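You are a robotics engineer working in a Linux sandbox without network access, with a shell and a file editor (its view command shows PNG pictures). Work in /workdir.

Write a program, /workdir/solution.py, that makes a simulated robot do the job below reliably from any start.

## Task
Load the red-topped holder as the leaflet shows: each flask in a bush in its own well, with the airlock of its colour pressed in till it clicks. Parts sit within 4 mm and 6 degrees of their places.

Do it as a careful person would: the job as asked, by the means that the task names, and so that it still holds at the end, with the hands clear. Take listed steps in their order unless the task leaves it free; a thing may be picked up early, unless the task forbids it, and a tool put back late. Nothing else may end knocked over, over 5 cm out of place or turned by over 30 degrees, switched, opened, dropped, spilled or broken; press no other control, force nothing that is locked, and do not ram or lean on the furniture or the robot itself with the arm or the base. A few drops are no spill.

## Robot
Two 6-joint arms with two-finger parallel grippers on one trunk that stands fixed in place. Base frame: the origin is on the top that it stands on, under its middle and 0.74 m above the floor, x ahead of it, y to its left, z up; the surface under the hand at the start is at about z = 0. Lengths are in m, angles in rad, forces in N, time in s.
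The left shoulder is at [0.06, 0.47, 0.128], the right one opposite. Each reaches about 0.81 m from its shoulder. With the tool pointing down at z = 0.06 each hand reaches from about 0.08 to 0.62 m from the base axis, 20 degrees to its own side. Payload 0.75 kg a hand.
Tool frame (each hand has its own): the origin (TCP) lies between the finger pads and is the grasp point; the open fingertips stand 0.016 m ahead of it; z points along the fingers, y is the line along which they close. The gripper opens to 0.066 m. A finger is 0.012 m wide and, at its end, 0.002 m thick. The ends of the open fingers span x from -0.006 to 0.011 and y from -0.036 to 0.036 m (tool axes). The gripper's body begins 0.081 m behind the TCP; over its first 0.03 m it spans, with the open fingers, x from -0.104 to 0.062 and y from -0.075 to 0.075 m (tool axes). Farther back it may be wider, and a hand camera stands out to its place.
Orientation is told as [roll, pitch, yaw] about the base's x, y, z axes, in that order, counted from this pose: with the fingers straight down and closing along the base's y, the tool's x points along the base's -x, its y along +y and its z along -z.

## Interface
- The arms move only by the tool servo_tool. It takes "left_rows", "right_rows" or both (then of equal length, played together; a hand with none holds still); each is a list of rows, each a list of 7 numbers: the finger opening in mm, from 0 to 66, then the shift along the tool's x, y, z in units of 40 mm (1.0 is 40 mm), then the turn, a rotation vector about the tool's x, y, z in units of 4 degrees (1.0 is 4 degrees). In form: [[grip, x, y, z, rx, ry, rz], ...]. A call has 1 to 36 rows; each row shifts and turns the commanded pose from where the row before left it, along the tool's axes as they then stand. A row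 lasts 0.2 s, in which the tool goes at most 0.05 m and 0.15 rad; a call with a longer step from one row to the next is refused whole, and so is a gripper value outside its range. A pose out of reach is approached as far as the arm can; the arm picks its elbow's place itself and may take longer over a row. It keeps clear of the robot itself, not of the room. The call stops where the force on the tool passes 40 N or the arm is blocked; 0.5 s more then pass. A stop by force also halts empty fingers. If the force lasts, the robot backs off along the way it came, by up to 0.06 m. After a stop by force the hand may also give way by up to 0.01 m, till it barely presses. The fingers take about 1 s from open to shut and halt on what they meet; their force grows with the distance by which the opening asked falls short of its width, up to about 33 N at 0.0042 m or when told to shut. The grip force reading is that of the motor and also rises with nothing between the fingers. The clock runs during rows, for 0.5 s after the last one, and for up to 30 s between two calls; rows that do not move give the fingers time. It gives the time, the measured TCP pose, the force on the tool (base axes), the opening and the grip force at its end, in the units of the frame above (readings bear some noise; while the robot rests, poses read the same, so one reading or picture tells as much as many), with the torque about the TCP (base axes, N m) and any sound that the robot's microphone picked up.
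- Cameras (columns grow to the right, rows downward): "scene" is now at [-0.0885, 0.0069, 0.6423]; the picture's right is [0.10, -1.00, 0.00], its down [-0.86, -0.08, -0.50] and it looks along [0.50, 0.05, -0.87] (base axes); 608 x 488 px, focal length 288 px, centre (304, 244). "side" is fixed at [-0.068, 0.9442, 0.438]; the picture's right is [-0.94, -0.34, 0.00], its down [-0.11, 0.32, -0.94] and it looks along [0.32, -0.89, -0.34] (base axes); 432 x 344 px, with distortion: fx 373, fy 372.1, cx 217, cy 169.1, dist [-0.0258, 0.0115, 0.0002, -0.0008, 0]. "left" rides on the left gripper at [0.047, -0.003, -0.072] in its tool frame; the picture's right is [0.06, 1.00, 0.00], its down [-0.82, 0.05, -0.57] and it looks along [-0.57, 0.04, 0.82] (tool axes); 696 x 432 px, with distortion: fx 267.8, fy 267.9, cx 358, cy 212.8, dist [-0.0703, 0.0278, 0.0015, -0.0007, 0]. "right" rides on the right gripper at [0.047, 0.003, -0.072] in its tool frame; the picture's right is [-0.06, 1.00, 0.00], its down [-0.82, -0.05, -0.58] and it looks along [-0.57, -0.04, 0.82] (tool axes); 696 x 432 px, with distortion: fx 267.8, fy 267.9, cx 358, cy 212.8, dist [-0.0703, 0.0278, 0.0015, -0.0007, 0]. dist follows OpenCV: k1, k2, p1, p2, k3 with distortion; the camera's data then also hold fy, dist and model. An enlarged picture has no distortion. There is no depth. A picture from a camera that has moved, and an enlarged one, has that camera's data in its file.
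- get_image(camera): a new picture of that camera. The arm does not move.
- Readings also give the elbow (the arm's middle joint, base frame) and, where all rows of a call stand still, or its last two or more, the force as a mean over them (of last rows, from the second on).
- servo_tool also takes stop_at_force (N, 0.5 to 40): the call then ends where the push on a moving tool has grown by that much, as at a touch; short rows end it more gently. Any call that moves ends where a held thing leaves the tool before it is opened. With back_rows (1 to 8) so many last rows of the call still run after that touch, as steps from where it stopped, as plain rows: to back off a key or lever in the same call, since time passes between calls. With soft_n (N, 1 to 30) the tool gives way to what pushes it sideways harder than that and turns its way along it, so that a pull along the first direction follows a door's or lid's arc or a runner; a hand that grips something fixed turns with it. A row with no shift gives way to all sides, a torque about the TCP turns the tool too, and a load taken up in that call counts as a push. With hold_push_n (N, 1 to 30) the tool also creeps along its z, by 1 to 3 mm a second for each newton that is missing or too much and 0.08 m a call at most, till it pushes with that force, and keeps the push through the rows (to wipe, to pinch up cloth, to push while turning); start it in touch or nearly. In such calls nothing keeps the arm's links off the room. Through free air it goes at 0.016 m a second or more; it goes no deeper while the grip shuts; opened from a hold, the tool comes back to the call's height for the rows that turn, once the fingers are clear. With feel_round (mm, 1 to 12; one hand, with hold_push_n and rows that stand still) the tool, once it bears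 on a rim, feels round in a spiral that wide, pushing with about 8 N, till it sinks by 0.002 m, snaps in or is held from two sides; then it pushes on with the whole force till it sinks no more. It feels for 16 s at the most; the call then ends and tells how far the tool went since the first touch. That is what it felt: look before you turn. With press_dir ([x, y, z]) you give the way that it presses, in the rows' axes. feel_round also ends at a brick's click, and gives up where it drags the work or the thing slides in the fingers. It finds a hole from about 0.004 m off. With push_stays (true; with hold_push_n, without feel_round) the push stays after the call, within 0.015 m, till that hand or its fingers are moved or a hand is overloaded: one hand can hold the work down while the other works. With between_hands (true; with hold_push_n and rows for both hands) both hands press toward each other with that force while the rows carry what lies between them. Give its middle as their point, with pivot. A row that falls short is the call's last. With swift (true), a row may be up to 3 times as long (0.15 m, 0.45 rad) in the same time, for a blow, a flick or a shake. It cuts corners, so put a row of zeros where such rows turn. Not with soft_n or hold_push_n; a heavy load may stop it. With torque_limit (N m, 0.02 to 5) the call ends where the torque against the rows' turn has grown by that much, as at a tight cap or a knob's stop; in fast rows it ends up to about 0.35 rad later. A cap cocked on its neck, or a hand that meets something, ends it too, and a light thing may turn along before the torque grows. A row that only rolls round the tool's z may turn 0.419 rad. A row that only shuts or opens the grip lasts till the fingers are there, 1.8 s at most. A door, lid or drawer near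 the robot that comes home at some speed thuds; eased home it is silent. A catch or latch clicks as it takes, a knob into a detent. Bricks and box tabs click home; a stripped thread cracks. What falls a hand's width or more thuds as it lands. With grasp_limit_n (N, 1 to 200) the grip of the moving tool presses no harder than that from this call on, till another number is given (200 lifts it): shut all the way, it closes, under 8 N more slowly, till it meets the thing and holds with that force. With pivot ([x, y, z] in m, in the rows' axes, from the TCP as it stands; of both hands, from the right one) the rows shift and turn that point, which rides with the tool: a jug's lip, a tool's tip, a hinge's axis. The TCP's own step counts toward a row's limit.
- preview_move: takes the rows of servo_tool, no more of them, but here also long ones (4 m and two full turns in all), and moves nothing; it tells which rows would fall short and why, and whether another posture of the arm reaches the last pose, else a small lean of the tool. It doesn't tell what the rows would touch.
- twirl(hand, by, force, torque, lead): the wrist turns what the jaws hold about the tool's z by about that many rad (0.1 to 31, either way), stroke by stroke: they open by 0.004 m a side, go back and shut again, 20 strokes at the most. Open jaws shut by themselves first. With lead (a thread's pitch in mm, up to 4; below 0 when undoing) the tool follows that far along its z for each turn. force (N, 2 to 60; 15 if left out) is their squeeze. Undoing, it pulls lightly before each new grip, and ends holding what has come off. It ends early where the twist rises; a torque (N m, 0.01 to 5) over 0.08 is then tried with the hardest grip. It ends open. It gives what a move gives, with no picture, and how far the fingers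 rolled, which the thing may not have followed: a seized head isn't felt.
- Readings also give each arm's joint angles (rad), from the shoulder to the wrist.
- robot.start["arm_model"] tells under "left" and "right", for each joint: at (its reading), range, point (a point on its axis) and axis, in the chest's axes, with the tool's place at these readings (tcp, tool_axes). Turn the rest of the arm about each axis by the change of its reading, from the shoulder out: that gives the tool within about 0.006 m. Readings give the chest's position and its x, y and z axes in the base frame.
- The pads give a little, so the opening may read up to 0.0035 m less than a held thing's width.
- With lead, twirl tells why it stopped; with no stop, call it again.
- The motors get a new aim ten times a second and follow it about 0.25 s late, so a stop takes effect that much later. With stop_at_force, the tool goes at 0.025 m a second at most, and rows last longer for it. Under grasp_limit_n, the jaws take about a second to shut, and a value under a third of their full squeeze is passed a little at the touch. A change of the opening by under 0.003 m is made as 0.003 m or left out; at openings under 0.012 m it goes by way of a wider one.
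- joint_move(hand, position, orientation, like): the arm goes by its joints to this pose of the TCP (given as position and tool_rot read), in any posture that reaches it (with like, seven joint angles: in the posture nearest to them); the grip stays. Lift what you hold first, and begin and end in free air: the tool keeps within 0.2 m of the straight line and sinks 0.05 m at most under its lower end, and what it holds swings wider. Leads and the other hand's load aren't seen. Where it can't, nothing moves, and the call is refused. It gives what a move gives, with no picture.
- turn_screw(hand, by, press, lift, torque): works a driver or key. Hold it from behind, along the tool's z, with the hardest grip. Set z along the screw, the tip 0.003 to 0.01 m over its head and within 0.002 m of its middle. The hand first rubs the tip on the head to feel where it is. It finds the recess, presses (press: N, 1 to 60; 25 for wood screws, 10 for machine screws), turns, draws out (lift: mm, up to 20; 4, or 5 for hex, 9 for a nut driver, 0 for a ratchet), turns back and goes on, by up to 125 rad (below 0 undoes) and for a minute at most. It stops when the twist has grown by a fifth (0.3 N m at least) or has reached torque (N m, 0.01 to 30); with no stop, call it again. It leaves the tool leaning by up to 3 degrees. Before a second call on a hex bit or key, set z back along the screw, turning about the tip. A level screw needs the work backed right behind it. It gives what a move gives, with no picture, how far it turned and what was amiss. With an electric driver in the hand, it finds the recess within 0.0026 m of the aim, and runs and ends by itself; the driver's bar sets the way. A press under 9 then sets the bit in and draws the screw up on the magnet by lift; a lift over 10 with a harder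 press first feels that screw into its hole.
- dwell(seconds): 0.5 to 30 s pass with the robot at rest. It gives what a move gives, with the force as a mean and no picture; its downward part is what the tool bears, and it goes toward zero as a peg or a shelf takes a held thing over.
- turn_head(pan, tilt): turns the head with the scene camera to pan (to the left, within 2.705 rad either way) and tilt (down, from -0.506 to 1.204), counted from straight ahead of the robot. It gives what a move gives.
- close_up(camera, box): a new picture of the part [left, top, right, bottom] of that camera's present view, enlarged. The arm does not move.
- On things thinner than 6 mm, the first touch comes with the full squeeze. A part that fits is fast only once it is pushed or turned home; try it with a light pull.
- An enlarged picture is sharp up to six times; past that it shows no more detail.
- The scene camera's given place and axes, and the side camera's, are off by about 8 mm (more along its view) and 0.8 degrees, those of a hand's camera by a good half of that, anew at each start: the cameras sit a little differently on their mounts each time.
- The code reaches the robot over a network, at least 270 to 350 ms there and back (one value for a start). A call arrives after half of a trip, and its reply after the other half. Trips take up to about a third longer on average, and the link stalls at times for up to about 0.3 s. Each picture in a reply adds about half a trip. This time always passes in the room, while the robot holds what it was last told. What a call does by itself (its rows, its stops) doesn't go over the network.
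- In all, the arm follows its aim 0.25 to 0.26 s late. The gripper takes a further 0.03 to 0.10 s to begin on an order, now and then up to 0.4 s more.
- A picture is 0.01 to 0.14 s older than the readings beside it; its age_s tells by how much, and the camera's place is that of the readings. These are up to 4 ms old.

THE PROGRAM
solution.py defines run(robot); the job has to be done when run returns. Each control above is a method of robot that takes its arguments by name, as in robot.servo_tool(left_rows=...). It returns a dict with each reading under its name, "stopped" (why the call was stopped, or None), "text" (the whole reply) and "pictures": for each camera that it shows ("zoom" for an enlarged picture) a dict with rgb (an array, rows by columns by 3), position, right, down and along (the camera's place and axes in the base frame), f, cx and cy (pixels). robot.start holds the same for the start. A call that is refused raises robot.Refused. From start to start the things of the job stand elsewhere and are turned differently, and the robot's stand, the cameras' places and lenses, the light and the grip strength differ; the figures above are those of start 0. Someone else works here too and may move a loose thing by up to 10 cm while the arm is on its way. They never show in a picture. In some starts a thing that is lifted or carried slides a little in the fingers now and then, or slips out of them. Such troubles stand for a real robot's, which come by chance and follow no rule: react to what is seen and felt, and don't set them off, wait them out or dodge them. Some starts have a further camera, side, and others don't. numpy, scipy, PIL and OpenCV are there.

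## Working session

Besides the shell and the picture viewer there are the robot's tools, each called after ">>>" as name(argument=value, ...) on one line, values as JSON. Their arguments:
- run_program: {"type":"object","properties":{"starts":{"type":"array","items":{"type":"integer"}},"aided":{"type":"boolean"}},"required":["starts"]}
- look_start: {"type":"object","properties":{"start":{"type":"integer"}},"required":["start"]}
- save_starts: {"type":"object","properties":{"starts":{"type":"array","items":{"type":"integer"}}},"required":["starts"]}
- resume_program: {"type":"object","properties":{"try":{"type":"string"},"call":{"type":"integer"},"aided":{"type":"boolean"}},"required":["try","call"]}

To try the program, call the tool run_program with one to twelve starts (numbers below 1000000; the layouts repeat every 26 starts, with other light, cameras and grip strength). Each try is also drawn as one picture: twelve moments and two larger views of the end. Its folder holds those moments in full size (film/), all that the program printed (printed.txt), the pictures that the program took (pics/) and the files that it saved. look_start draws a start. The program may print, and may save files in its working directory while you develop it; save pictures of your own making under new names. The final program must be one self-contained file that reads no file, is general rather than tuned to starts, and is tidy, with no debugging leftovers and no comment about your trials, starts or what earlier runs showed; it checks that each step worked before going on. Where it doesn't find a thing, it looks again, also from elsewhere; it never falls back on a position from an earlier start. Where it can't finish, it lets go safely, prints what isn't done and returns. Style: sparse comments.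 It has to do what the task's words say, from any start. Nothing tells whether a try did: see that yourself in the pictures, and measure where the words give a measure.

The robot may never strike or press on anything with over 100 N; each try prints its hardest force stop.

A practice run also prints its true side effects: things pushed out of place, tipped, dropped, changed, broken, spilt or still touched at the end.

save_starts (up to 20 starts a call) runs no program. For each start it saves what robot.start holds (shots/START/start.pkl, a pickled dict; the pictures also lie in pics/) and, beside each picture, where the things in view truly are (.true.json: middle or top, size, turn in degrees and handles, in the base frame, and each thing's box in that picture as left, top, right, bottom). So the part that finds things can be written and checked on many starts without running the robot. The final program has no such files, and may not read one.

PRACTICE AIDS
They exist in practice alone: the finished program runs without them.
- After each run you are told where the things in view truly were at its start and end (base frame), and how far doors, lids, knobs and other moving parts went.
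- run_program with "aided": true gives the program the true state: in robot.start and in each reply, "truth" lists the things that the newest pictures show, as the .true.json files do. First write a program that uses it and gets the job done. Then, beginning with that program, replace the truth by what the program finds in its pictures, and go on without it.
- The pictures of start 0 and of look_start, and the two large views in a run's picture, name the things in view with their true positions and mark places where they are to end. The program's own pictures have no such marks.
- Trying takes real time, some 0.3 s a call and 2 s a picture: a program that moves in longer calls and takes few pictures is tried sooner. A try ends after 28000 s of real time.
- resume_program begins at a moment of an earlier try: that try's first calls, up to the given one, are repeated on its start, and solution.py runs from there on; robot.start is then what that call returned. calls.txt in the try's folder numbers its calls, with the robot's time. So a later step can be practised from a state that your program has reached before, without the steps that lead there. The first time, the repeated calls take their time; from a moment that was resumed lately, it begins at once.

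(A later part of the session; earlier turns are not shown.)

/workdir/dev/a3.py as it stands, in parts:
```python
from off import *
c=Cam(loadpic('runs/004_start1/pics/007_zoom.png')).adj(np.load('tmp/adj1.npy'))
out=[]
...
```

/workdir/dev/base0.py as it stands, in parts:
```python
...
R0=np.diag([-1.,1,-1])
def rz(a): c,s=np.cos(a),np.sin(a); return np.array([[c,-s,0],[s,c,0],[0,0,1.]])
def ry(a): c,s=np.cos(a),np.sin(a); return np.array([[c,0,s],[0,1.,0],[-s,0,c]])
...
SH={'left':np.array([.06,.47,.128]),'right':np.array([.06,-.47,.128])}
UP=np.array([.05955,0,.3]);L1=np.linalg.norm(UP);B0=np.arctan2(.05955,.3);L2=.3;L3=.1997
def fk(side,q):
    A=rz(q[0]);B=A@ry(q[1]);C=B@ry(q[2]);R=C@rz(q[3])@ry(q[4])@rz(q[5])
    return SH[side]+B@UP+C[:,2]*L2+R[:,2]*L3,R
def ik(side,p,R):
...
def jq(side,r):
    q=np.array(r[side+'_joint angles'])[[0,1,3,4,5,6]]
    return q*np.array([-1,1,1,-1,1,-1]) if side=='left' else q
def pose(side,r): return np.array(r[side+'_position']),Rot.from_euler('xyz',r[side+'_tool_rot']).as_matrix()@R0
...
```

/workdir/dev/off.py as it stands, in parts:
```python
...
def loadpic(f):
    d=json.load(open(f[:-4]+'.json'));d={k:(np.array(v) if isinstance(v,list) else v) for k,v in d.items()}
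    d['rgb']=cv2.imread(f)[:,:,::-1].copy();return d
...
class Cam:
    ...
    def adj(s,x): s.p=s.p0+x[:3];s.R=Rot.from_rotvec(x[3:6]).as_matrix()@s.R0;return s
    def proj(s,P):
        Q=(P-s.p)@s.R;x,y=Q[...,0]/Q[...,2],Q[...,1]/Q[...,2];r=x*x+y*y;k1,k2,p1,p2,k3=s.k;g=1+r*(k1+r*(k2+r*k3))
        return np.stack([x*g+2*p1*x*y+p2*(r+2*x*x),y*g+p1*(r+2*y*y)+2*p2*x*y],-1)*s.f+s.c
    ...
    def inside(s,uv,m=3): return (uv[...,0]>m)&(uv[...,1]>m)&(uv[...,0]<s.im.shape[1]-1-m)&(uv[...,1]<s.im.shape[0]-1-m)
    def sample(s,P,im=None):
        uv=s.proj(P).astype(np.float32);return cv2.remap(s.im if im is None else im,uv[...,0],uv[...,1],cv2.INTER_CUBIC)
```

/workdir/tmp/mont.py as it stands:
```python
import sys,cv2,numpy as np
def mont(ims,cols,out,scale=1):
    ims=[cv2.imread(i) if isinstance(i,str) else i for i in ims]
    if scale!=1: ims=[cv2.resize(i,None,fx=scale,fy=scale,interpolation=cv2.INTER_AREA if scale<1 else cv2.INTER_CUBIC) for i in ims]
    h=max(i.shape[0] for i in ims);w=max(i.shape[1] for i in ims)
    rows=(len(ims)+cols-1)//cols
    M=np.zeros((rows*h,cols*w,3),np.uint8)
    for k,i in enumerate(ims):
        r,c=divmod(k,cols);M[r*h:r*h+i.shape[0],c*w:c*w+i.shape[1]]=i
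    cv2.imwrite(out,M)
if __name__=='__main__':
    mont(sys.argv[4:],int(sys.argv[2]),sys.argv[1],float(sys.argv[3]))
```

View /workdir/tmp/a.png

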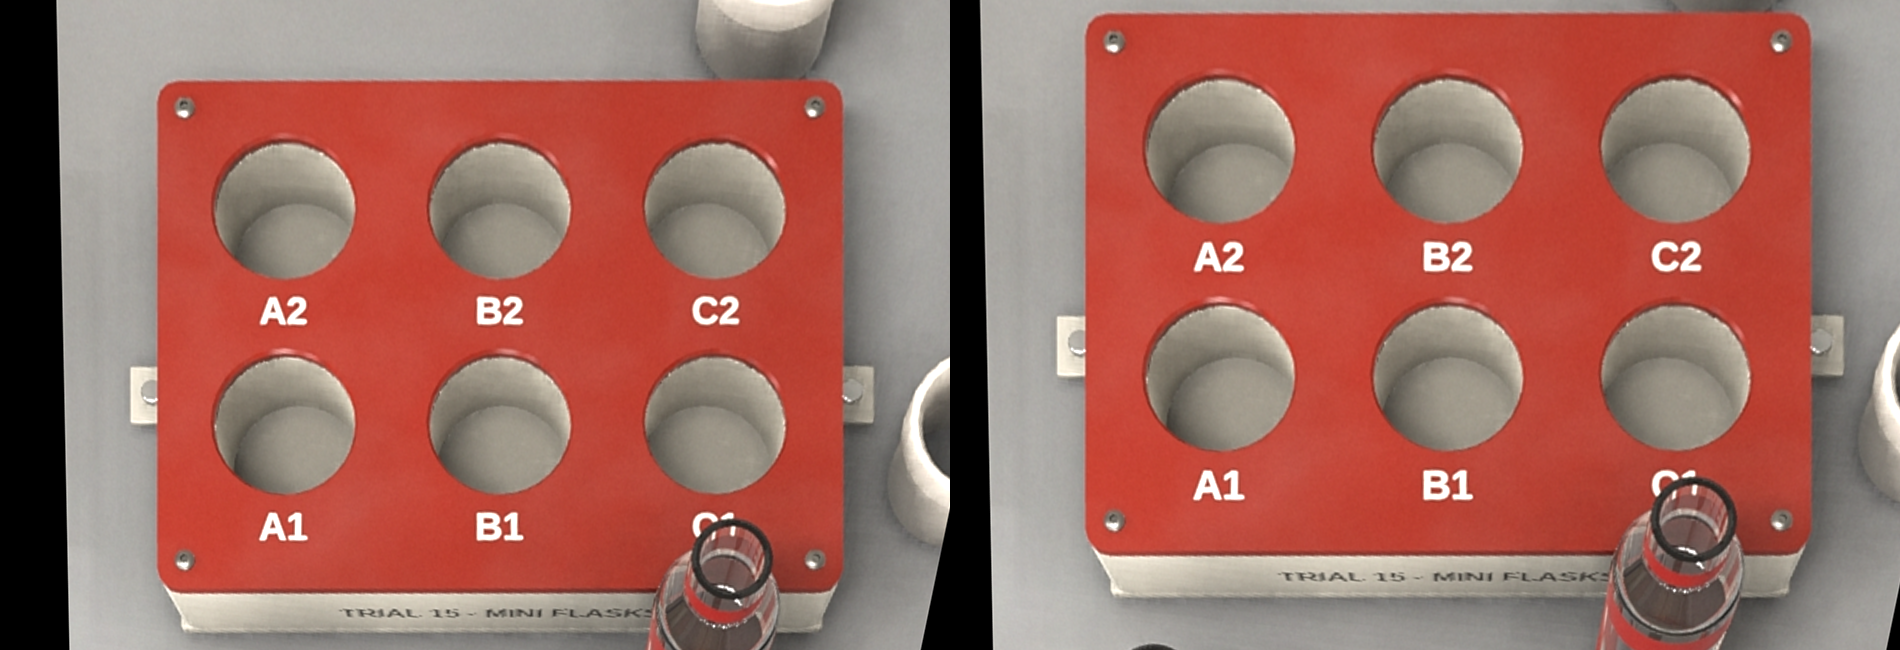

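View /workdir/tmp/b.png

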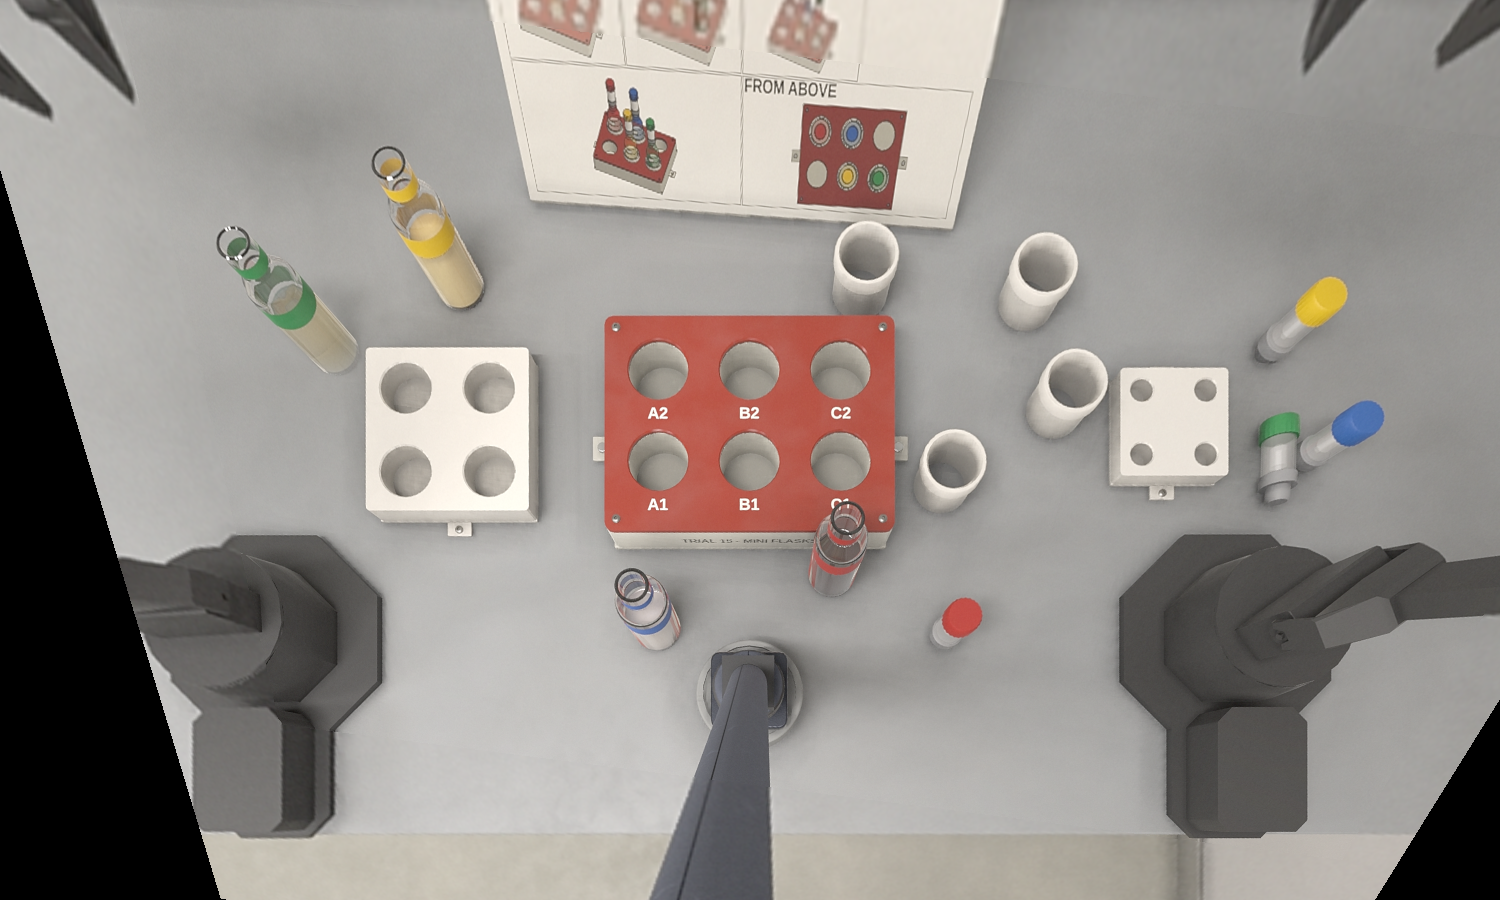

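```bash
cd /workdir; cat > dev/a4.py <<'E'
from off import *
# g: x,y,yaw,h,t,pitch,off,r_top,r_low,hx,hy
g0=np.array([.25,0,0,.043,.003,.085,.009,.0285,.028,.1,.135])
def model(g,eye):
    x,y,yaw,h,t,pi,off,rt,rl,hx,hy=g;P=[];N=[];K=[]
    a=np.linspace(0,2*np.pi,32,endpoint=False);n=np.c_[np.cos(a),np.sin(a),0*a];e=eye-[g0[0],g0[1],0]
    for i in (-.5,.5):
        for j in (-1,0,1):
            c=np.array([off+i*pi,j*pi,0]);c0=np.array([.009+i*.085,j*.085,0]);far=((e-c0-n*.028)*n).sum(1)<0
            P.append(c+n*np.where(far,rl,rt)[:,None]+np.outer(np.where(far,h-t,h),[0,0,1]));N.append(-n)
    for ax,hh,ll in((0,hx,.12),(1,hy,.085)):
        for sg in(-1,1):
            n1=np.eye(3)[ax]*sg;s=np.linspace(-ll,ll,30);vis=e@n1>g0[9+ax]
            P.append(n1*hh+np.outer(s,np.eye(3)[1-ax])+[0,0,h-t*vis]);N.append(np.tile(n1,(30,1)))
    R=Rot.from_rotvec([0,0,yaw]).as_matrix()
    return np.vstack(P)@R.T+[x,y,0],np.vstack(N)@R.T
def edges(c,P,N,w):
    uv=c.proj(P);t=c.proj(P+np.cross([0,0,1],N)*1e-4)-uv;n=np.c_[t[:,1],-t[:,0]];n/=np.linalg.norm(n,axis=1)[:,None]
    n*=np.sign(((c.proj(P+N*1e-4)-uv)*n).sum(1))[:,None]
    s=np.arange(-w-2,w+2.01,.25);S=(uv[:,None]+s[None,:,None]*n[:,None]).astype(np.float32)
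    v=cv2.remap(c.im,S[...,0],S[...,1],cv2.INTER_LINEAR);f=v[...,0]-v[...,1]
    d=-gaussian_filter1d(f,3,axis=1,order=1)*4;d[:,:8]=0;d[:,-8:]=0;k=d.argmax(1).clip(8,len(s)-9);i=np.arange(len(k))
    a,b,e=d[i,k-1],d[i,k],d[i,k+1];o=s[k]+.25*.5*(a-e)/(a-2*b+e-1e-9)
    ok=(b>10)&c.inside(uv,w+3)&(v[i,k+8,1]>45)&((P-c.p)@c.R[:,2]>.05)
    return uv+o[:,None]*n,n,ok
def fit(c,g,coarse=True):
    x=np.zeros(6)
    if coarse:
        P,N=model(g,c.p);red=cv2.GaussianBlur(((c.im[...,0]>1.7*c.im[...,1])&(c.im[...,0]>50)).astype(np.float32),(0,0),2);best=-1e9
        for a in np.arange(-.14,.141,.014):
            for b in np.arange(-.14,.141,.014):
                for e in (-.06,0,.06):
                    y=np.r_[0,0,0,c.R0@[a,b,e]];c.adj(y);s=c.sample((P-N*.006)[None],red).sum()-c.sample((P+N*.006)[None],red).sum()
                    if s>best:best,x=s,y
    for w in (10,8,5,3,2,2):
        c.adj(x);P,N=model(g,c.p);c.eye=c.p.copy();u,n,ok=edges(c,P,N,w)
        r=least_squares(lambda x:((c.adj(x).proj(P)-u)*n).sum(1)[ok],x,loss='cauchy',f_scale=w/6,x_scale=.01);x=r.x
    c.adj(x);c.x=x;c.obs=(u,n,ok);c.res=np.median(np.abs(r.fun));c.sd=np.sqrt(np.diag(np.linalg.inv(r.jac.T@r.jac)))*.3
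if __name__=='__main__':
    D='runs/004_start1/pics/'
    F=sorted(glob.glob(D+'*left.png'))[6:]+sorted(glob.glob(D+'*right.png'))[6:]
    C=[Cam(loadpic(f)) for f in F]
    S=Cam(loadpic(D+'007_zoom.png')).adj(np.load('tmp/adj1.npy'));S.eye=S.p
    g=g0
    for it in range(2):
        for c in C: fit(c,g)
        S.obs=edges(S,*model(g,S.p),6)
        G=C[::3]
        def res(v):
            o=[]
            for i,c in enumerate(G+[S]):
                if c is not S:c.adj(v[11+6*i:17+6*i])
                u,n,ok=c.obs;o.append(((c.proj(model(v[:11],c.eye)[0])-u)*n).sum(1)[ok])
            return np.concatenate(o+[[(v[5]-.085)*1e5]*50])
        r=least_squares(res,np.r_[g,np.concatenate([c.x for c in G])],loss='cauchy',f_scale=.4,x_scale=.01,max_nfev=15);g=r.x[:11];print(g*1000,np.median(np.abs(r.fun)))
    O=[]
    for f,c in zip(F,C):
        fit(c,g);print(f[-13:],(c.x[:3]*1000).round(1),np.degrees(c.x[3:]).round(2),c.obs[2].sum(),c.res.round(2),(c.sd*1000).round(1));O.append((f,c.p,c.R,c.p0,c.R0))
    pickle.dump(O,open('tmp/pnp1.pkl','wb'))
E
time python3 dev/a4.py
```

```text
[250.8249   0.0242   0.8724  44.7086   2.0376  85.       7.8952  27.9698  28.0014 100.3446 135.2654] 0.10561574278951594
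[250.7979   0.0222   0.8493  44.7654   2.052   85.       7.8961  27.9777  28.0101 100.3464 135.2594] 0.10451895344550484
/078_left.png [0.7 5.3 0. ] [-1.09  5.99  1.41] 240 0.09 [0.6 0.6 0.2 1.6 1.8 0.6]
/080_left.png [0.6 7.  7.4] [-2.42  5.31 -0.57] 250 0.08 [0.8 0.7 0.1 1.7 2.1 0.5]
/083_left.png [ 1.2  8.9 13.4] [-4.05  4.25 -0.39] 237 0.11 [0.6 0.6 0.3 1.6 1.6 0.6]
/085_left.png [ 1.2  7.7 10.5] [-3.18  5.02  1.5 ] 236 0.1 [0.5 0.3 0.1 1.  1.7 0.5]
/088_left.png [-2.4  9.2  7.5] [-2.55  5.08  0.34] 264 0.08 [0.6 0.4 0.3 1.2 1.7 0.5]
/090_left.png [-1.7  9.6  5.6] [-2.39  5.16  0.85] 268 0.09 [0.5 0.4 0.3 1.2 1.4 0.5]
/093_left.png [ 2.1 12.1  3.8] [-1.68  5.38 -0.06] 250 0.09 [0.4 0.3 0.2 1.  1.3 0.5]
/095_left.png [ 3.  10.1  7.8] [-3.7   4.89  1.66] 237 0.1 [0.3 0.2 0.2 1.  1.2 0.4]
/098_left.png [-0.1  9.4  3.1] [-2.66  5.33  1.53] 248 0.12 [0.4 0.3 0.2 1.  1.3 0.5]
/100_left.png [ 1.6 12.   5.5] [-4.47  4.07  0.03] 219 0.11 [0.6 0.4 0.4 1.3 1.7 0.6]
/103_left.png [-1.   8.8 -2.4] [-2.23  5.49  2.56] 269 0.12 [0.3 0.2 0.3 0.7 1.1 0.6]
/105_left.png [0.3 6.2 3.4] [-4.48  4.32  2.2 ] 238 0.11 [0.4 0.2 0.4 1.  1.2 0.6]
/108_left.png [ 2.2  9.  -2.7] [-2.61  5.59  2.34] 230 0.11 [0.3 0.2 0.2 0.8 1.1 0.6]
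/110_left.png [2.8 5.8 2. ] [-4.76  4.3   2.79] 232 0.12 [0.3 0.2 0.2 0.8 1.  0.6]
/113_left.png [ 5.4  9.6 -1. ] [-3.67  5.28  0.5 ] 215 0.1 [0.4 0.3 0.3 1.  1.4 0.5]
/115_left.png [ 7.6  9.2 -0.3] [-4.    5.16  0.27] 206 0.14 [0.3 0.3 0.3 1.2 1.3 0.8]
/117_left.png [ 7.8  7.8 -3.9] [-2.83  5.8  -0.12] 222 0.1 [0.4 0.3 0.2 1.1 1.5 0.5]
/120_left.png [ 5.   7.8 -4.7] [-2.23  6.02  1.49] 212 0.13 [0.4 0.3 0.2 1.1 1.5 0.5]
/122_left.png [ 8.5  5.4 -6. ] [-1.3   6.16 -0.4 ] 223 0.09 [0.6 0.5 0.2 1.5 1.9 0.6]
/125_left.png [4.2 6.4 0.1] [-4.27  5.    1.84] 230 0.14 [0.3 0.2 0.3 0.9 1.1 0.6]
/127_left.png [ 6.4  5.9 -0.6] [-3.86  5.45  0.89] 255 0.17 [0.3 0.3 0.2 1.  1.2 0.6]
/129_left.png [ 4.2  2.9 -4.9] [-1.33  6.22 -0.14] 264 0.09 [0.8 0.6 0.2 1.5 2.1 0.6]
/132_left.png [ 6.3  6.3 -4.1] [-1.41  6.26  2.1 ] 236 0.1 [0.4 0.3 0.1 1.1 1.4 0.5]
/134_left.png [ 3.4  4.5 -1.7] [-1.95  5.97  0.74] 258 0.1 [0.7 0.5 0.2 1.3 1.9 0.5]
152_right.png [-9.2  4.2 -9.3] [ 0.57 -0.84  2.31] 211 0.14 [0.3 0.3 0.2 1.  1.2 0.5]
154_right.png [ -6.    2.4 -11.7] [-0.09 -0.9   2.33] 255 0.08 [0.5 0.3 0.2 1.  1.5 0.4]
157_right.png [ -8.    5.7 -10.5] [ 0.33 -0.4   2.49] 212 0.12 [0.3 0.3 0.1 0.9 1.1 0.4]
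159_right.png [ -6.3   7.1 -10.9] [ 0.23 -0.27  2.59] 221 0.11 [0.8 0.6 0.2 1.7 2.4 0.5]
161_right.png [-8.  11.6 -5. ] [ 0.42 -1.07  2.32] 209 0.15 [0.5 0.4 0.5 1.4 1.7 0.7]
163_right.png [ -6.8   6.1 -11. ] [ 0.57 -0.02  2.61] 229 0.13 [0.5 0.4 0.1 1.2 1.8 0.4]
166_right.png [ -7.6   8.1 -10. ] [ 0.55 -0.48  2.52] 241 0.11 [0.4 0.3 0.2 1.1 1.4 0.4]
168_right.png [-4.2 14.1 -4.8] [ 1.29 -1.25  2.03] 249 0.17 [0.3 0.3 0.3 1.  1.2 0.7]
170_right.png [-2.7 13.5 -6.1] [ 0.36 -0.81  2.42] 247 0.11 [0.4 0.2 0.3 1.  1.3 0.5]
173_right.png [  0.4  11.4 -10.2] [ 0.52 -0.05  2.66] 228 0.11 [0.5 0.3 0.2 1.  1.6 0.4]
175_right.png [ -0.   11.4 -10.3] [ 0.6  -0.02  2.68] 192 0.1 [0.4 0.3 0.2 1.1 1.5 0.6]
177_right.png [ 0.9 13.8 -6.1] [ 0.29 -0.77  2.49] 211 0.11 [0.3 0.2 0.2 0.8 1.2 0.5]
179_right.png [ 3.6 12.2 -7.7] [ 0.59 -0.58  2.57] 252 0.11 [0.4 0.3 0.3 0.9 1.5 0.5]
182_right.png [ 5.1 11.6 -7.1] [ 1.12 -1.55  1.85] 228 0.12 [0.5 0.3 0.4 1.2 1.5 0.7]
184_right.png [  4.2   9.5 -10.3] [ 0.8  -0.21  2.67] 235 0.09 [0.6 0.4 0.3 1.3 1.9 0.5]
186_right.png [  3.9   9.2 -11.2] [ 1.59 -0.79  2.13] 196 0.11 [0.5 0.4 0.3 1.3 1.7 0.5]
188_right.png [ 6.2 11.9 -5.4] [ 0.52 -0.99  2.42] 202 0.12 [0.5 0.3 0.3 1.  1.6 0.8]
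191_right.png [ 6.2  7.7 -9.9] [ 1.18 -1.35  1.87] 244 0.12 [0.5 0.3 0.3 1.2 1.5 0.5]
193_right.png [ 7.7  5.6 -9.2] [ 0.9  -1.28  2.19] 218 0.11 [0.3 0.2 0.2 0.9 1.1 0.4]
195_right.png [  3.6  -1.6 -12.6] [ 1.25 -1.22  1.96] 193 0.11 [0.5 0.4 0.2 1.3 1.9 0.4]
197_right.png [  3.7  -1.6 -10.9] [ 0.53 -1.5   2.06] 232 0.09 [0.8 0.5 0.3 1.3 2.4 0.5]
199_right.png [ -1.   -4.9 -11.5] [ 0.66 -1.12  2.28] 190 0.08 [0.8 0.7 0.1 2.  2.4 0.6]
202_right.png [ -1.4  -5.3 -10.7] [ 0.63 -0.84  2.37] 179 0.11 [0.6 0.5 0.1 1.7 2.1 0.6]
204_right.png [ -5.3  -3.8 -10.6] [ 0.59 -0.83  2.36] 190 0.12 [0.5 0.5 0.2 1.7 1.8 0.7]
real	0m35.320s
user	0m36.411s
sys	0m0.368s
```

```bash
cd /workdir; cat > dev/a5.py <<'E'
from off import *
from base0 import *
np.set_printoptions(precision=2,suppress=True,linewidth=180)
L=pickle.load(open('runs/004_start1/log.pkl','rb'));O=pickle.load(open('tmp/pnp1.pkl','rb'))
def frames(side,q):
    A=rz(q[0]);B=A@ry(q[1]);C=B@ry(q[2]);D=C@rz(q[3]);R=D@ry(q[4])@rz(q[5])
    s=SH[side];e=s+B@UP;w=e+C[:,2]*L2
    return [s,s,e,w,w,w],[A[:,2],A[:,1],A[:,1],C[:,2],D[:,1],R[:,2]],R
def grav(side,q):
    P,A,R=frames(side,q);s,e,w=P[0],P[2],P[3]
    M=[(1,.79,s+.7*(e-s)),(2,.32,e+.35*(w-e)),(3,.41,e+.84*(w-e)),(4,.115,w+.046*R[:,2]),(5,.6,w+R@[-.024,0,.11])]
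    return np.array([sum(np.cross(c-P[j],[0,0,-9.81*m])@A[j] for k,m,c in M if k>=j) for j in range(6)])
for side in SH:
    D=[]
    for f,p,R,p0,R0_ in O:
        if side not in f: continue
        n=int(f.split('/')[-1][:3]);l=L[n-1];tp,tR=pose(side,l['last']);q=jq(side,l['last'])
        q2=least_squares(lambda q:np.r_[fk(side,q)[0]-tp,.1*Rot.from_matrix(fk(side,q)[1]@tR.T).as_rotvec()],q).x
        D.append((q2,grav(side,q2),p,R,tR.T@(p0-tp),tR.T@R0_,ik(side,*l['cmd'][side])-q2,q-q2))
    print('joint read diff',np.mean([d[7] for d in D],0)*1e3,np.std([d[7] for d in D],0)*1e3)
    print('mount',np.mean([d[4] for d in D],0)*1e3,np.std([d[4] for d in D],0)*1e3)
    def res(x,use):
        o=[];x=x*use
        for q,g,p,R,mp,mR,e,_ in D:
            tp,tR=fk(side,q+x[:6]+x[12:18]*g+x[18:24]*np.tanh(e/.001)+x[24:30]*np.tanh(g/.03)+x[36:42]*(q-D[0][0]))
            B=Rot.from_rotvec(x[33:36]).as_matrix();tp=SH[side]+B@(tp-SH[side])+x[30:33];tR=B@tR
            o.append(np.r_[(tp+tR@(mp+x[6:9])-p)*1000,Rot.from_matrix(tR@Rot.from_rotvec(x[9:12]).as_matrix()@mR@R.T).as_rotvec()*250])
        return np.array(o)
    for name,blocks in (('off',[0,1]),('grav',[0,1,2]),('grav+dir',[0,1,2,3]),('grav+gsign',[0,1,2,4]),('grav+base',[0,1,2,5]),('grav+gain',[0,1,2,6]),('all',range(7))):
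        use=np.repeat([k in blocks for k in range(7)],6)
        r=least_squares(lambda x:np.r_[res(x,use).ravel(),x*10],np.zeros(42));E=res(r.x,use)
        print(side,name,'rms',E.std(0))
        if name in('off','grav+gsign','all'):print(r.x.reshape(7,6)[list(blocks)]*1000)
E
python3 dev/a5.py
```

```text
joint read diff [ 0.17  0.13 -0.36  0.4   0.69  0.91] [0.84 0.92 1.53 1.08 1.39 0.95]
mount [  -9.41 -200.38  -64.96] [ 68.13 156.23  48.61]
left off rms [ 5.31  4.79 10.33  9.16  4.57  4.17]
[[ 26.62 -37.35  24.16 -44.95  27.54 -29.19]
 [  1.14   2.97  12.83   9.63  19.75  23.14]]
left grav rms [4.44 5.55 6.97 7.12 4.26 4.98]
left grav+dir rms [4.54 5.29 7.27 5.9  3.33 5.  ]
left grav+gsign rms [4.42 5.55 6.95 7.17 4.27 4.94]
[[  18.91   59.19  514.58  -51.84  -86.11   12.57]
 [   7.32    2.23  -17.06    3.45   15.46  -15.79]
 [   0.    -22.06 -265.16 -201.93   50.59   77.7 ]
 [  -0.     59.19  514.58    4.12    9.93  -29.72]]
left grav+base rms [3.57 2.57 6.31 4.58 2.56 3.96]
left grav+gain rms [3.51 4.12 6.64 5.94 5.08 4.63]
left all rms [3.14 2.43 5.85 4.19 2.33 3.91]
[[  -5.34  194.6    37.82   -8.24  -15.39   14.38]
 [   5.94   -6.38    0.85    4.59   22.6   -12.74]
 [  -0.    -50.65  -35.68 -166.87  -59.14  103.47]
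 [   6.68    2.99   -0.14   12.47   -3.76   -6.31]
 [   0.    194.6    37.82    0.26   39.15  -12.66]
 [  -7.37    1.53   -3.07  -36.42   66.48   -5.34]
 [  21.36  273.32   28.71  -83.9    -4.78   -9.18]]Traceback (most recent call last):
  File "/workdir/dev/a5.py", line 17, in <module>
    n=int(f.split('/')[-1][:3]);l=L[n-1];tp,tR=pose(side,l['last']);q=jq(side,l['last'])
                                  ~^^^^^
IndexError: list index out of range
```

```bash
cd /workdir; sed -i "s/n=int(f.split('\/')\[-1\]\[:3\]);l=L\[n-1\];/l=[l for l in L if l['name']=='get_image' and l['args']['camera']==side][5+len(D)];/" dev/a5.py; python3 dev/a5.py; sed -n 60,75p runs/004_start1/calls.txt
```

```text
joint read diff [ 0.07  0.02  0.07  0.24 -0.    1.29] [0.74 0.98 1.59 1.35 1.83 1.07]
mount [ 47.6   -2.77 -72.69] [0.19 0.25 0.18]
left off rms [1.   0.38 0.85 0.32 0.35 0.3 ]
[[  43.74  -15.78   17.31 -112.94    6.26   -1.96]
 [   2.45    4.44    0.05   -2.59   -6.99   18.  ]]
left grav rms [0.98 0.39 0.54 0.33 0.43 0.32]
left grav+dir rms [0.97 0.38 0.55 0.33 0.44 0.33]
left grav+gsign rms [0.97 0.38 0.54 0.33 0.44 0.34]
[[  43.71   -8.95   30.71 -113.08   -4.83   -2.17]
 [   2.51    4.49    0.09   -2.6    -6.89   18.22]
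 [  -0.      0.23  -11.96    1.62    9.62   -5.57]
 [   0.     -8.95   30.71    0.2     8.68   -0.36]]
left grav+base rms [0.33 0.25 0.27 0.21 0.28 0.16]
left grav+gain rms [0.62 0.44 0.36 0.23 0.33 0.53]
left all rms [0.32 0.24 0.23 0.22 0.26 0.16]
[[ 12.83   9.93   2.37 -57.82  -1.56   3.11]
 [  2.41   3.45   1.11  -2.25  -8.29   1.81]
 [ -0.    -2.92  -0.86  14.01  11.09  -0.02]
 [ 12.88  -0.06  -0.05  57.82  -0.24   3.86]
 [  0.     9.93   2.37  -0.08   8.91  -0.06]
 [  1.51   4.77   0.09  -8.9  -10.73  12.83]
 [ -0.39  18.27   3.61   4.34   5.19   0.15]]
joint read diff [-0.13  0.1  -0.4   0.1   0.56 -0.83] [0.76 0.95 1.01 1.13 1.39 1.22]
mount [ 47.58   3.05 -72.08] [0.69 0.71 0.19]
right off rms [0.53 0.41 0.66 0.43 0.4  0.12]
[[  3.62  -2.76   2.08   2.02 -14.37 -12.66]
 [ -8.98  -1.93  10.27  -0.36  -4.05 -27.04]]
right grav rms [0.51 0.43 0.61 0.39 0.38 0.13]
right grav+dir rms [0.51 0.43 0.59 0.41 0.37 0.13]
right grav+gsign rms [0.53 0.44 0.61 0.36 0.34 0.13]
[[  3.54  -2.8    3.39   2.47 -13.56 -12.54]
 [ -9.11  -1.92  10.87  -0.49  -4.55 -27.17]
 [ -0.     0.41  -1.68  11.66  12.12  21.35]
 [  0.    -2.8    3.39  -0.86  -1.15  -0.56]]
right grav+base rms [0.48 0.41 0.51 0.41 0.37 0.11]
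right grav+gain rms [0.51 0.43 0.6  0.38 0.39 0.13]
right all rms [0.48 0.43 0.48 0.36 0.34 0.11]
[[  0.22  -3.11  -2.8    5.4  -11.07 -19.99]
 [ -8.7   -1.78   7.98  -0.2   -3.04 -21.66]
 [  0.    -1.62  -1.24 -10.4   -7.07  13.3 ]
 [  0.08   0.32   0.1   -0.12   0.23  -0.13]
 [ -0.    -3.11  -2.8   -0.69  -0.04   0.17]
 [ -1.6   -1.88  -1.53 -22.23   8.84   0.22]
 [  3.51   8.81   3.92   5.2   -0.67  -0.11]]
60 57.6 s get_image
61 59.3 s servo_tool
62 59.6 s get_image
63 61.8 s servo_tool
64 62.1 s get_image
65 69.3 s servo_tool
66 69.6 s get_image
67 72.4 s servo_tool
68 72.7 s get_image
69 74.7 s servo_tool
70 75.0 s get_image
71 77.8 s servo_tool
72 78.1 s get_image
73 80.7 s servo_tool
74 81.0 s get_image
75 83.3 s servo_tool
```

```bash
cd /workdir; cat > dev/a6.py <<'E'
from off import *
from base0 import *
exec(open('dev/a5.py').read().split('for side in SH')[0])
np.set_printoptions(formatter={'float':lambda x:'%6.1f'%x})
for side in ('left',):
    qp=None;k=0
    for l in L:
        if l['name']=='servo_tool' and side+'_rows' in l['args']:
            q=ik(side,*pose(side,l['last']));qc=ik(side,*l['cmd'][side]);k+=1
            if qp is not None and (k<19 or 33<k<47 or k>51): print((qc-q)*1e3,'|',np.clip((q-qp)*1e3,-99,99),grav(side,q)[1:3])
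            qp=q
E
python3 dev/a6.py
```

```text
[   4.0   -8.9  -11.5   -2.0    8.3    3.7] | [   0.4   -1.9   -3.7   -0.0    3.6   -1.6] [   3.1    3.5]
[   4.0   -9.1  -10.0   -2.0    7.0    3.7] | [   0.0    0.2   -1.5    0.0    1.3    0.0] [   3.1    3.5]
[   3.7   -8.5   -9.4   -2.0    6.9    3.4] | [   0.4   -0.5   -0.5    0.0    0.1    0.4] [   3.1    3.5]
[   1.8   -1.3  -12.3   -2.0    6.6    1.5] | [   1.8   -0.8   -3.0    0.0   -0.2    1.8] [   3.1    3.5]
[  -0.0    4.9  -13.3   -2.0    4.4   -0.3] | [   1.8    0.3   -5.0    0.0    1.7    1.8] [   3.1    3.5]
[  -1.1   11.7  -10.8   -2.0    4.1   -1.4] | [   1.1   -0.3   -8.5   -0.0   -0.2    1.1] [   3.1    3.6]
[  -0.7   14.3  -13.7   -2.0    2.3   -1.0] | [  -0.4    3.8   -3.2    0.0    1.4   -0.4] [   3.1    3.5]
[  -1.1   11.7  -11.4   -2.0    2.6   -1.4] | [   0.4    9.1   -8.4   -0.0   -0.7    0.4] [   3.2    3.5]
[  -1.1   11.9  -12.6   -2.0    2.7   -1.4] | [  -0.0    6.3   -4.9    0.0   -0.4   -0.0] [   3.2    3.5]
[  -1.4   13.1  -13.5   -2.0    3.4   -1.7] | [   0.4    5.2   -5.3   -0.0   -1.0    0.3] [   3.2    3.6]
[  -1.1    6.2   -6.2   -2.0    3.0   -1.4] | [  -0.4    0.4   -1.1    0.0    0.7   -0.4] [   3.2    3.5]
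[  -0.7   -0.3   -0.1   -2.0    3.4   -1.0] | [  -0.4   -0.0    0.0    0.0    0.0   -0.4] [   3.2    3.5]
[  -0.7   -6.2    4.2   -2.0    4.1   -1.0] | [   0.0   -0.5    1.8    0.0   -0.3   -0.0] [   3.2    3.5]
[  -0.7  -13.0    5.8   -2.0    3.2   -1.0] | [  -0.0    0.3    4.5    0.0    1.3    0.0] [   3.2    3.5]
[  -0.7  -11.7    4.9   -2.0    2.9   -1.0] | [   0.0   -7.7    6.9    0.0    0.8    0.0] [   3.2    3.5]
[  -0.4  -12.8    4.4   -2.0    4.4   -0.7] | [  -0.4   -5.4    6.4   -0.0   -1.0   -0.4] [   3.1    3.5]
[   0.4  -12.2    6.1   -2.0    4.1    0.1] | [  -0.7   -7.1    4.2   -0.0    0.9   -0.7] [   3.1    3.5]
[  -3.7   -4.4  -13.6   -0.0    6.0   -3.7] | [  -0.4    1.1   -4.0    0.0    7.9   -0.4] [   3.1    3.5]
[  -2.9   -2.4  -12.7   -0.0    6.1   -3.0] | [  -0.7   -0.8   -8.7   -0.0    6.5   -0.7] [   3.1    3.5]
[  -3.3   -2.3  -13.2   -0.0    6.5   -3.3] | [   0.4    1.0   -7.4    0.0    6.3    0.4] [   3.1    3.5]
[  -3.0   -0.4  -15.6   -0.0    7.0   -3.0] | [  -0.4   -0.6   -5.5   -0.0    6.1   -0.4] [   3.1    3.5]
[  -3.3    1.3  -13.4   -0.0    7.1   -4.3] | [   0.4   -0.4  -10.1   -0.0    6.6    1.4] [   3.0    3.5]
[  -3.0    2.3  -12.7   -0.0    5.4   -4.0] | [  -0.4    0.3   -8.7   -0.0    8.5   -0.4] [   3.0    3.5]
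[  -3.0    1.7   -3.6   -0.0   -1.1   -4.0] | [   0.0   -0.6   -1.1   -0.0   -0.2    0.0] [   3.0    3.5]
[  -2.2   -0.0    3.8    0.0   -3.7   -3.2] | [  -0.7    0.5    0.6   -0.0   -4.1   -0.7] [   3.0    3.5]
[  -2.6   -1.0    3.0    0.0   -1.9   -3.6] | [   0.4   -0.3    8.7    0.0   -8.5    0.4] [   3.0    3.5]
[  -2.2   -1.1    5.8    0.0   -2.6   -3.2] | [  -0.4   -1.0    5.0   -0.0   -6.0   -0.4] [   3.0    3.5]
[  -2.2   -2.6    6.5    0.0   -1.8   -3.2] | [  -0.0    0.3    7.1    0.0   -7.5   -0.0] [   3.1    3.5]
[  -2.2   -3.6    5.7   -0.0   -4.1   -3.2] | [  -0.0   -0.1    8.5    0.0   -4.4   -0.0] [   3.1    3.5]
[  -1.5   -4.7    7.3   -0.0   -4.6   -2.5] | [  -0.7    0.0    6.1   -0.0   -6.1   -0.7] [   3.1    3.5]
[  10.0    1.2  -12.8  -21.8   -9.4   11.8] | [ -99.0   99.0  -92.3   99.0  -99.0  -99.0] [   4.3    3.6]
[  13.0   -1.4   -3.4  -21.8   -2.6    7.7] | [  99.0   99.0  -99.0  -99.0   99.0   99.0] [   6.2    3.4]
[   9.4    0.6   -2.8  -17.5   -0.8    5.9] | [  99.0   63.9    2.0  -99.0   97.3   99.0] [   6.5    3.4]
[   5.5  -28.3    3.0  -18.4   -1.8    9.0] | [ -99.0  -99.0   99.0   99.0  -99.0   99.0] [   5.8    3.6]
[   8.3  -22.6  -15.3  -18.5    6.4   12.9] | [ -99.0  -99.0  -78.8   99.0   99.0   99.0] [   5.1    3.6]
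[   8.3    0.6    4.5  -16.0   -1.7   11.3] | [ -51.3   35.2   39.5   41.6  -41.1   99.0] [   5.4    3.7]
[   6.9   -4.1   -6.5  -14.6   -1.7    4.3] | [ -99.0   99.0  -99.0   99.0   99.0   17.9] [   7.3    3.4]
[  10.0  -33.7    9.6  -19.9   -4.9   10.0] | [  99.0  -99.0   99.0  -99.0  -99.0   99.0] [   6.5    3.6]
[   8.9  -29.6    4.0  -19.2   -2.0   14.0] | [ -99.0  -99.0   99.0   99.0  -99.0   68.5] [   5.6    3.8]
[  10.4    5.7  -12.4  -17.2    7.1    6.0] | [  99.0   99.0  -99.0  -99.0   99.0   99.0] [   6.1    3.5]
[   9.6  -15.7   -2.2  -21.9   -1.7   16.2] | [ -99.0  -99.0   99.0   99.0  -99.0   76.9] [   3.1    3.9]
[  11.8   10.1  -16.8  -21.9   12.7    8.2] | [  99.0   99.0  -99.0  -99.0   99.0   99.0] [   3.8    3.9]
[   8.2    5.8  -17.9  -22.4    1.1   19.5] | [ -99.0   99.0  -99.0   99.0   -8.3   99.0] [   4.8    3.8]
[  12.3  -18.3    2.0  -22.7    4.7   12.0] | [  99.0  -68.1   99.0  -99.0  -44.3   99.0] [   4.3    3.8]
[   5.2    2.9  -11.1  -15.9    3.5   11.3] | [ -99.0   99.0  -99.0   99.0   99.0   17.3] [   6.8    3.5]
[   8.9   -4.8    2.5  -21.1   -6.4    6.4] | [  56.5   99.0  -99.0  -99.0   39.5   99.0] [   7.7    3.5]
[   7.2  -28.0   -6.6  -15.6    4.0    7.1] | [ -99.0  -94.6   25.7   99.0   57.3   99.0] [   7.2    3.4]
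[   9.0  -31.1    4.2  -20.5   -8.3   10.0] | [ -76.2  -99.0   99.0   99.0  -99.0   41.5] [   5.8    3.7]
[   5.7    1.7  -18.0  -10.4    4.9    3.9] | [ -99.0   99.0  -99.0   99.0   99.0   99.0] [   7.0    3.4]
[  12.5  -25.5    7.1  -26.0   -3.6   13.0] | [  99.0  -99.0   99.0  -99.0  -99.0   56.7] [   5.4    3.6]
[   4.9   -2.1   -3.8  -14.6    2.0   13.2] | [ -32.5   99.0  -99.0   74.4   99.0   99.0] [   6.8    3.5]
[  11.7  -32.0    6.5  -19.5   -2.7   10.5] | [ -99.0  -99.0   36.7   99.0   47.8   99.0] [   5.5    3.4]
[  11.9  -30.9    6.7  -17.1  -10.4   14.6] | [  12.0  -65.0   99.0    5.3  -99.0   99.0] [   5.3    3.6]
[  18.0  -23.9  -15.5  -29.7    4.1   15.8] | [  80.9  -99.0  -18.2  -99.0   62.9   52.4] [   4.4    3.7]
[ 367.1  -68.8   63.2  -37.3  177.0 -776.3] | [  99.0  -99.0   99.0  -80.6   99.0  -99.0] [   3.5    3.6]
[   4.0   -6.4    3.1   -2.0    8.3   -5.3] | [  99.0  -62.4   60.1  -35.3   99.0  -99.0] [   3.1    3.6]
```

```bash
cd /workdir; cat > dev/a7.py <<'E'
from off import *
from base0 import *
np.set_printoptions(formatter={'float':lambda x:'%6.1f'%x})
out=[]
for s in range(40):
    d=pickle.load(open(f'shots/{s}/start.pkl','rb'))
    for side in SH:
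        c=Cam(d['pictures'][side]);p,R=pose(side,d)
        if s<8:print(s,side,R.T@(c.p-p)*1e3,np.degrees(Rot.from_matrix(R.T@c.R).as_euler('xyz')),c.f,c.c,c.im.shape,d['pictures']['scene']['f'],d['pictures']['scene']['position']*1e3,d['pictures']['scene']['rgb'].shape)
        if s<8:
            im=cv2.resize(255*(c.im[110:260,200:500,::-1]/255)**.6,None,fx=1.5,fy=1.5).astype(np.uint8)
            for y in(-.033,.033):
                for x in (.006,-.006):
                    u=(c.proj(p+R@[x,y,.016])-[200,110])*1.5;cv2.drawMarker(im,tuple(u.astype(int).tolist()),(255,0,255),cv2.MARKER_CROSS,6)
            out.append(im)
mont(out,4,'tmp/a.png')
E
python3 dev/a7.py
```

```text
0 left [  47.8   -2.6  -72.6] [ -35.1    0.0   86.6] [ 267.8  267.9] [ 357.5  212.3] (432, 696, 3) 287.5 [ -88.5    6.9  642.3] (488, 608, 3)
0 right [  47.8    2.2  -71.8] [ -35.1   -0.0   93.5] [ 267.8  267.9] [ 357.5  212.3] (432, 696, 3) 287.5 [ -88.5    6.9  642.3] (488, 608, 3)
1 left [  47.6   -2.4  -72.4] [ -35.1    0.0   86.6] [ 267.8  267.9] [ 357.5  212.3] (432, 696, 3) 288.3 [ -94.4   -8.9  637.4] (488, 608, 3)
1 right [  48.3    2.2  -71.8] [ -35.0    0.1   93.5] [ 267.8  267.9] [ 357.5  212.3] (432, 696, 3) 288.3 [ -94.4   -8.9  637.4] (488, 608, 3)
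2 left [  47.1   -2.9  -72.7] [ -35.0    0.0   86.6] [ 267.8  267.9] [ 357.5  212.3] (432, 696, 3) 299.5 [ -82.9    5.3  648.1] (488, 608, 3)
2 right [  48.0    3.9  -71.7] [ -35.0    0.1   93.3] [ 267.8  267.9] [ 357.5  212.3] (432, 696, 3) 299.5 [ -82.9    5.3  648.1] (488, 608, 3)
3 left [  48.0   -3.1  -72.4] [ -35.0    0.1   86.7] [ 267.8  267.9] [ 357.5  212.3] (432, 696, 3) 280.3 [ -93.1    4.9  638.1] (488, 608, 3)
3 right [  46.6    2.5  -71.6] [ -35.0    0.1   93.5] [ 267.8  267.9] [ 357.5  212.3] (432, 696, 3) 280.3 [ -93.1    4.9  638.1] (488, 608, 3)
4 left [  49.4   -2.8  -71.6] [ -35.1    0.1   86.7] [ 267.8  267.9] [ 357.5  212.3] (432, 696, 3) 295.8 [ -89.8   20.0  643.7] (488, 608, 3)
4 right [  46.8    1.9  -71.8] [ -35.0   -0.0   93.6] [ 267.8  267.9] [ 357.5  212.3] (432, 696, 3) 295.8 [ -89.8   20.0  643.7] (488, 608, 3)
5 left [  47.3   -3.0  -72.5] [ -35.1   -0.0   86.6] [ 267.8  267.9] [ 357.5  212.3] (432, 696, 3) 256.1 [ -89.6   -4.8  641.2] (488, 608, 3)
5 right [  47.7    4.0  -71.7] [ -35.1   -0.1   93.5] [ 267.8  267.9] [ 357.5  212.3] (432, 696, 3) 256.1 [ -89.6   -4.8  641.2] (488, 608, 3)
6 left [  47.9   -2.9  -72.3] [ -35.2   -0.1   86.5] [ 267.8  267.9] [ 357.5  212.3] (432, 696, 3) 244.4 [ -86.6   -2.3  644.0] (488, 608, 3)
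6 right [  46.4    2.5  -71.9] [ -35.2   -0.1   93.4] [ 267.8  267.9] [ 357.5  212.3] (432, 696, 3) 244.4 [ -86.6   -2.3  644.0] (488, 608, 3)
7 left [  46.8   -2.5  -72.8] [ -35.1    0.1   86.6] [ 267.8  267.9] [ 357.5  212.3] (432, 696, 3) 278.5 [ -90.9   27.0  644.7] (488, 608, 3)
7 right [  48.7    3.6  -71.8] [ -35.1    0.1   93.5] [ 267.8  267.9] [ 357.5  212.3] (432, 696, 3) 278.5 [ -90.9   27.0  644.7] (488, 608, 3)
```

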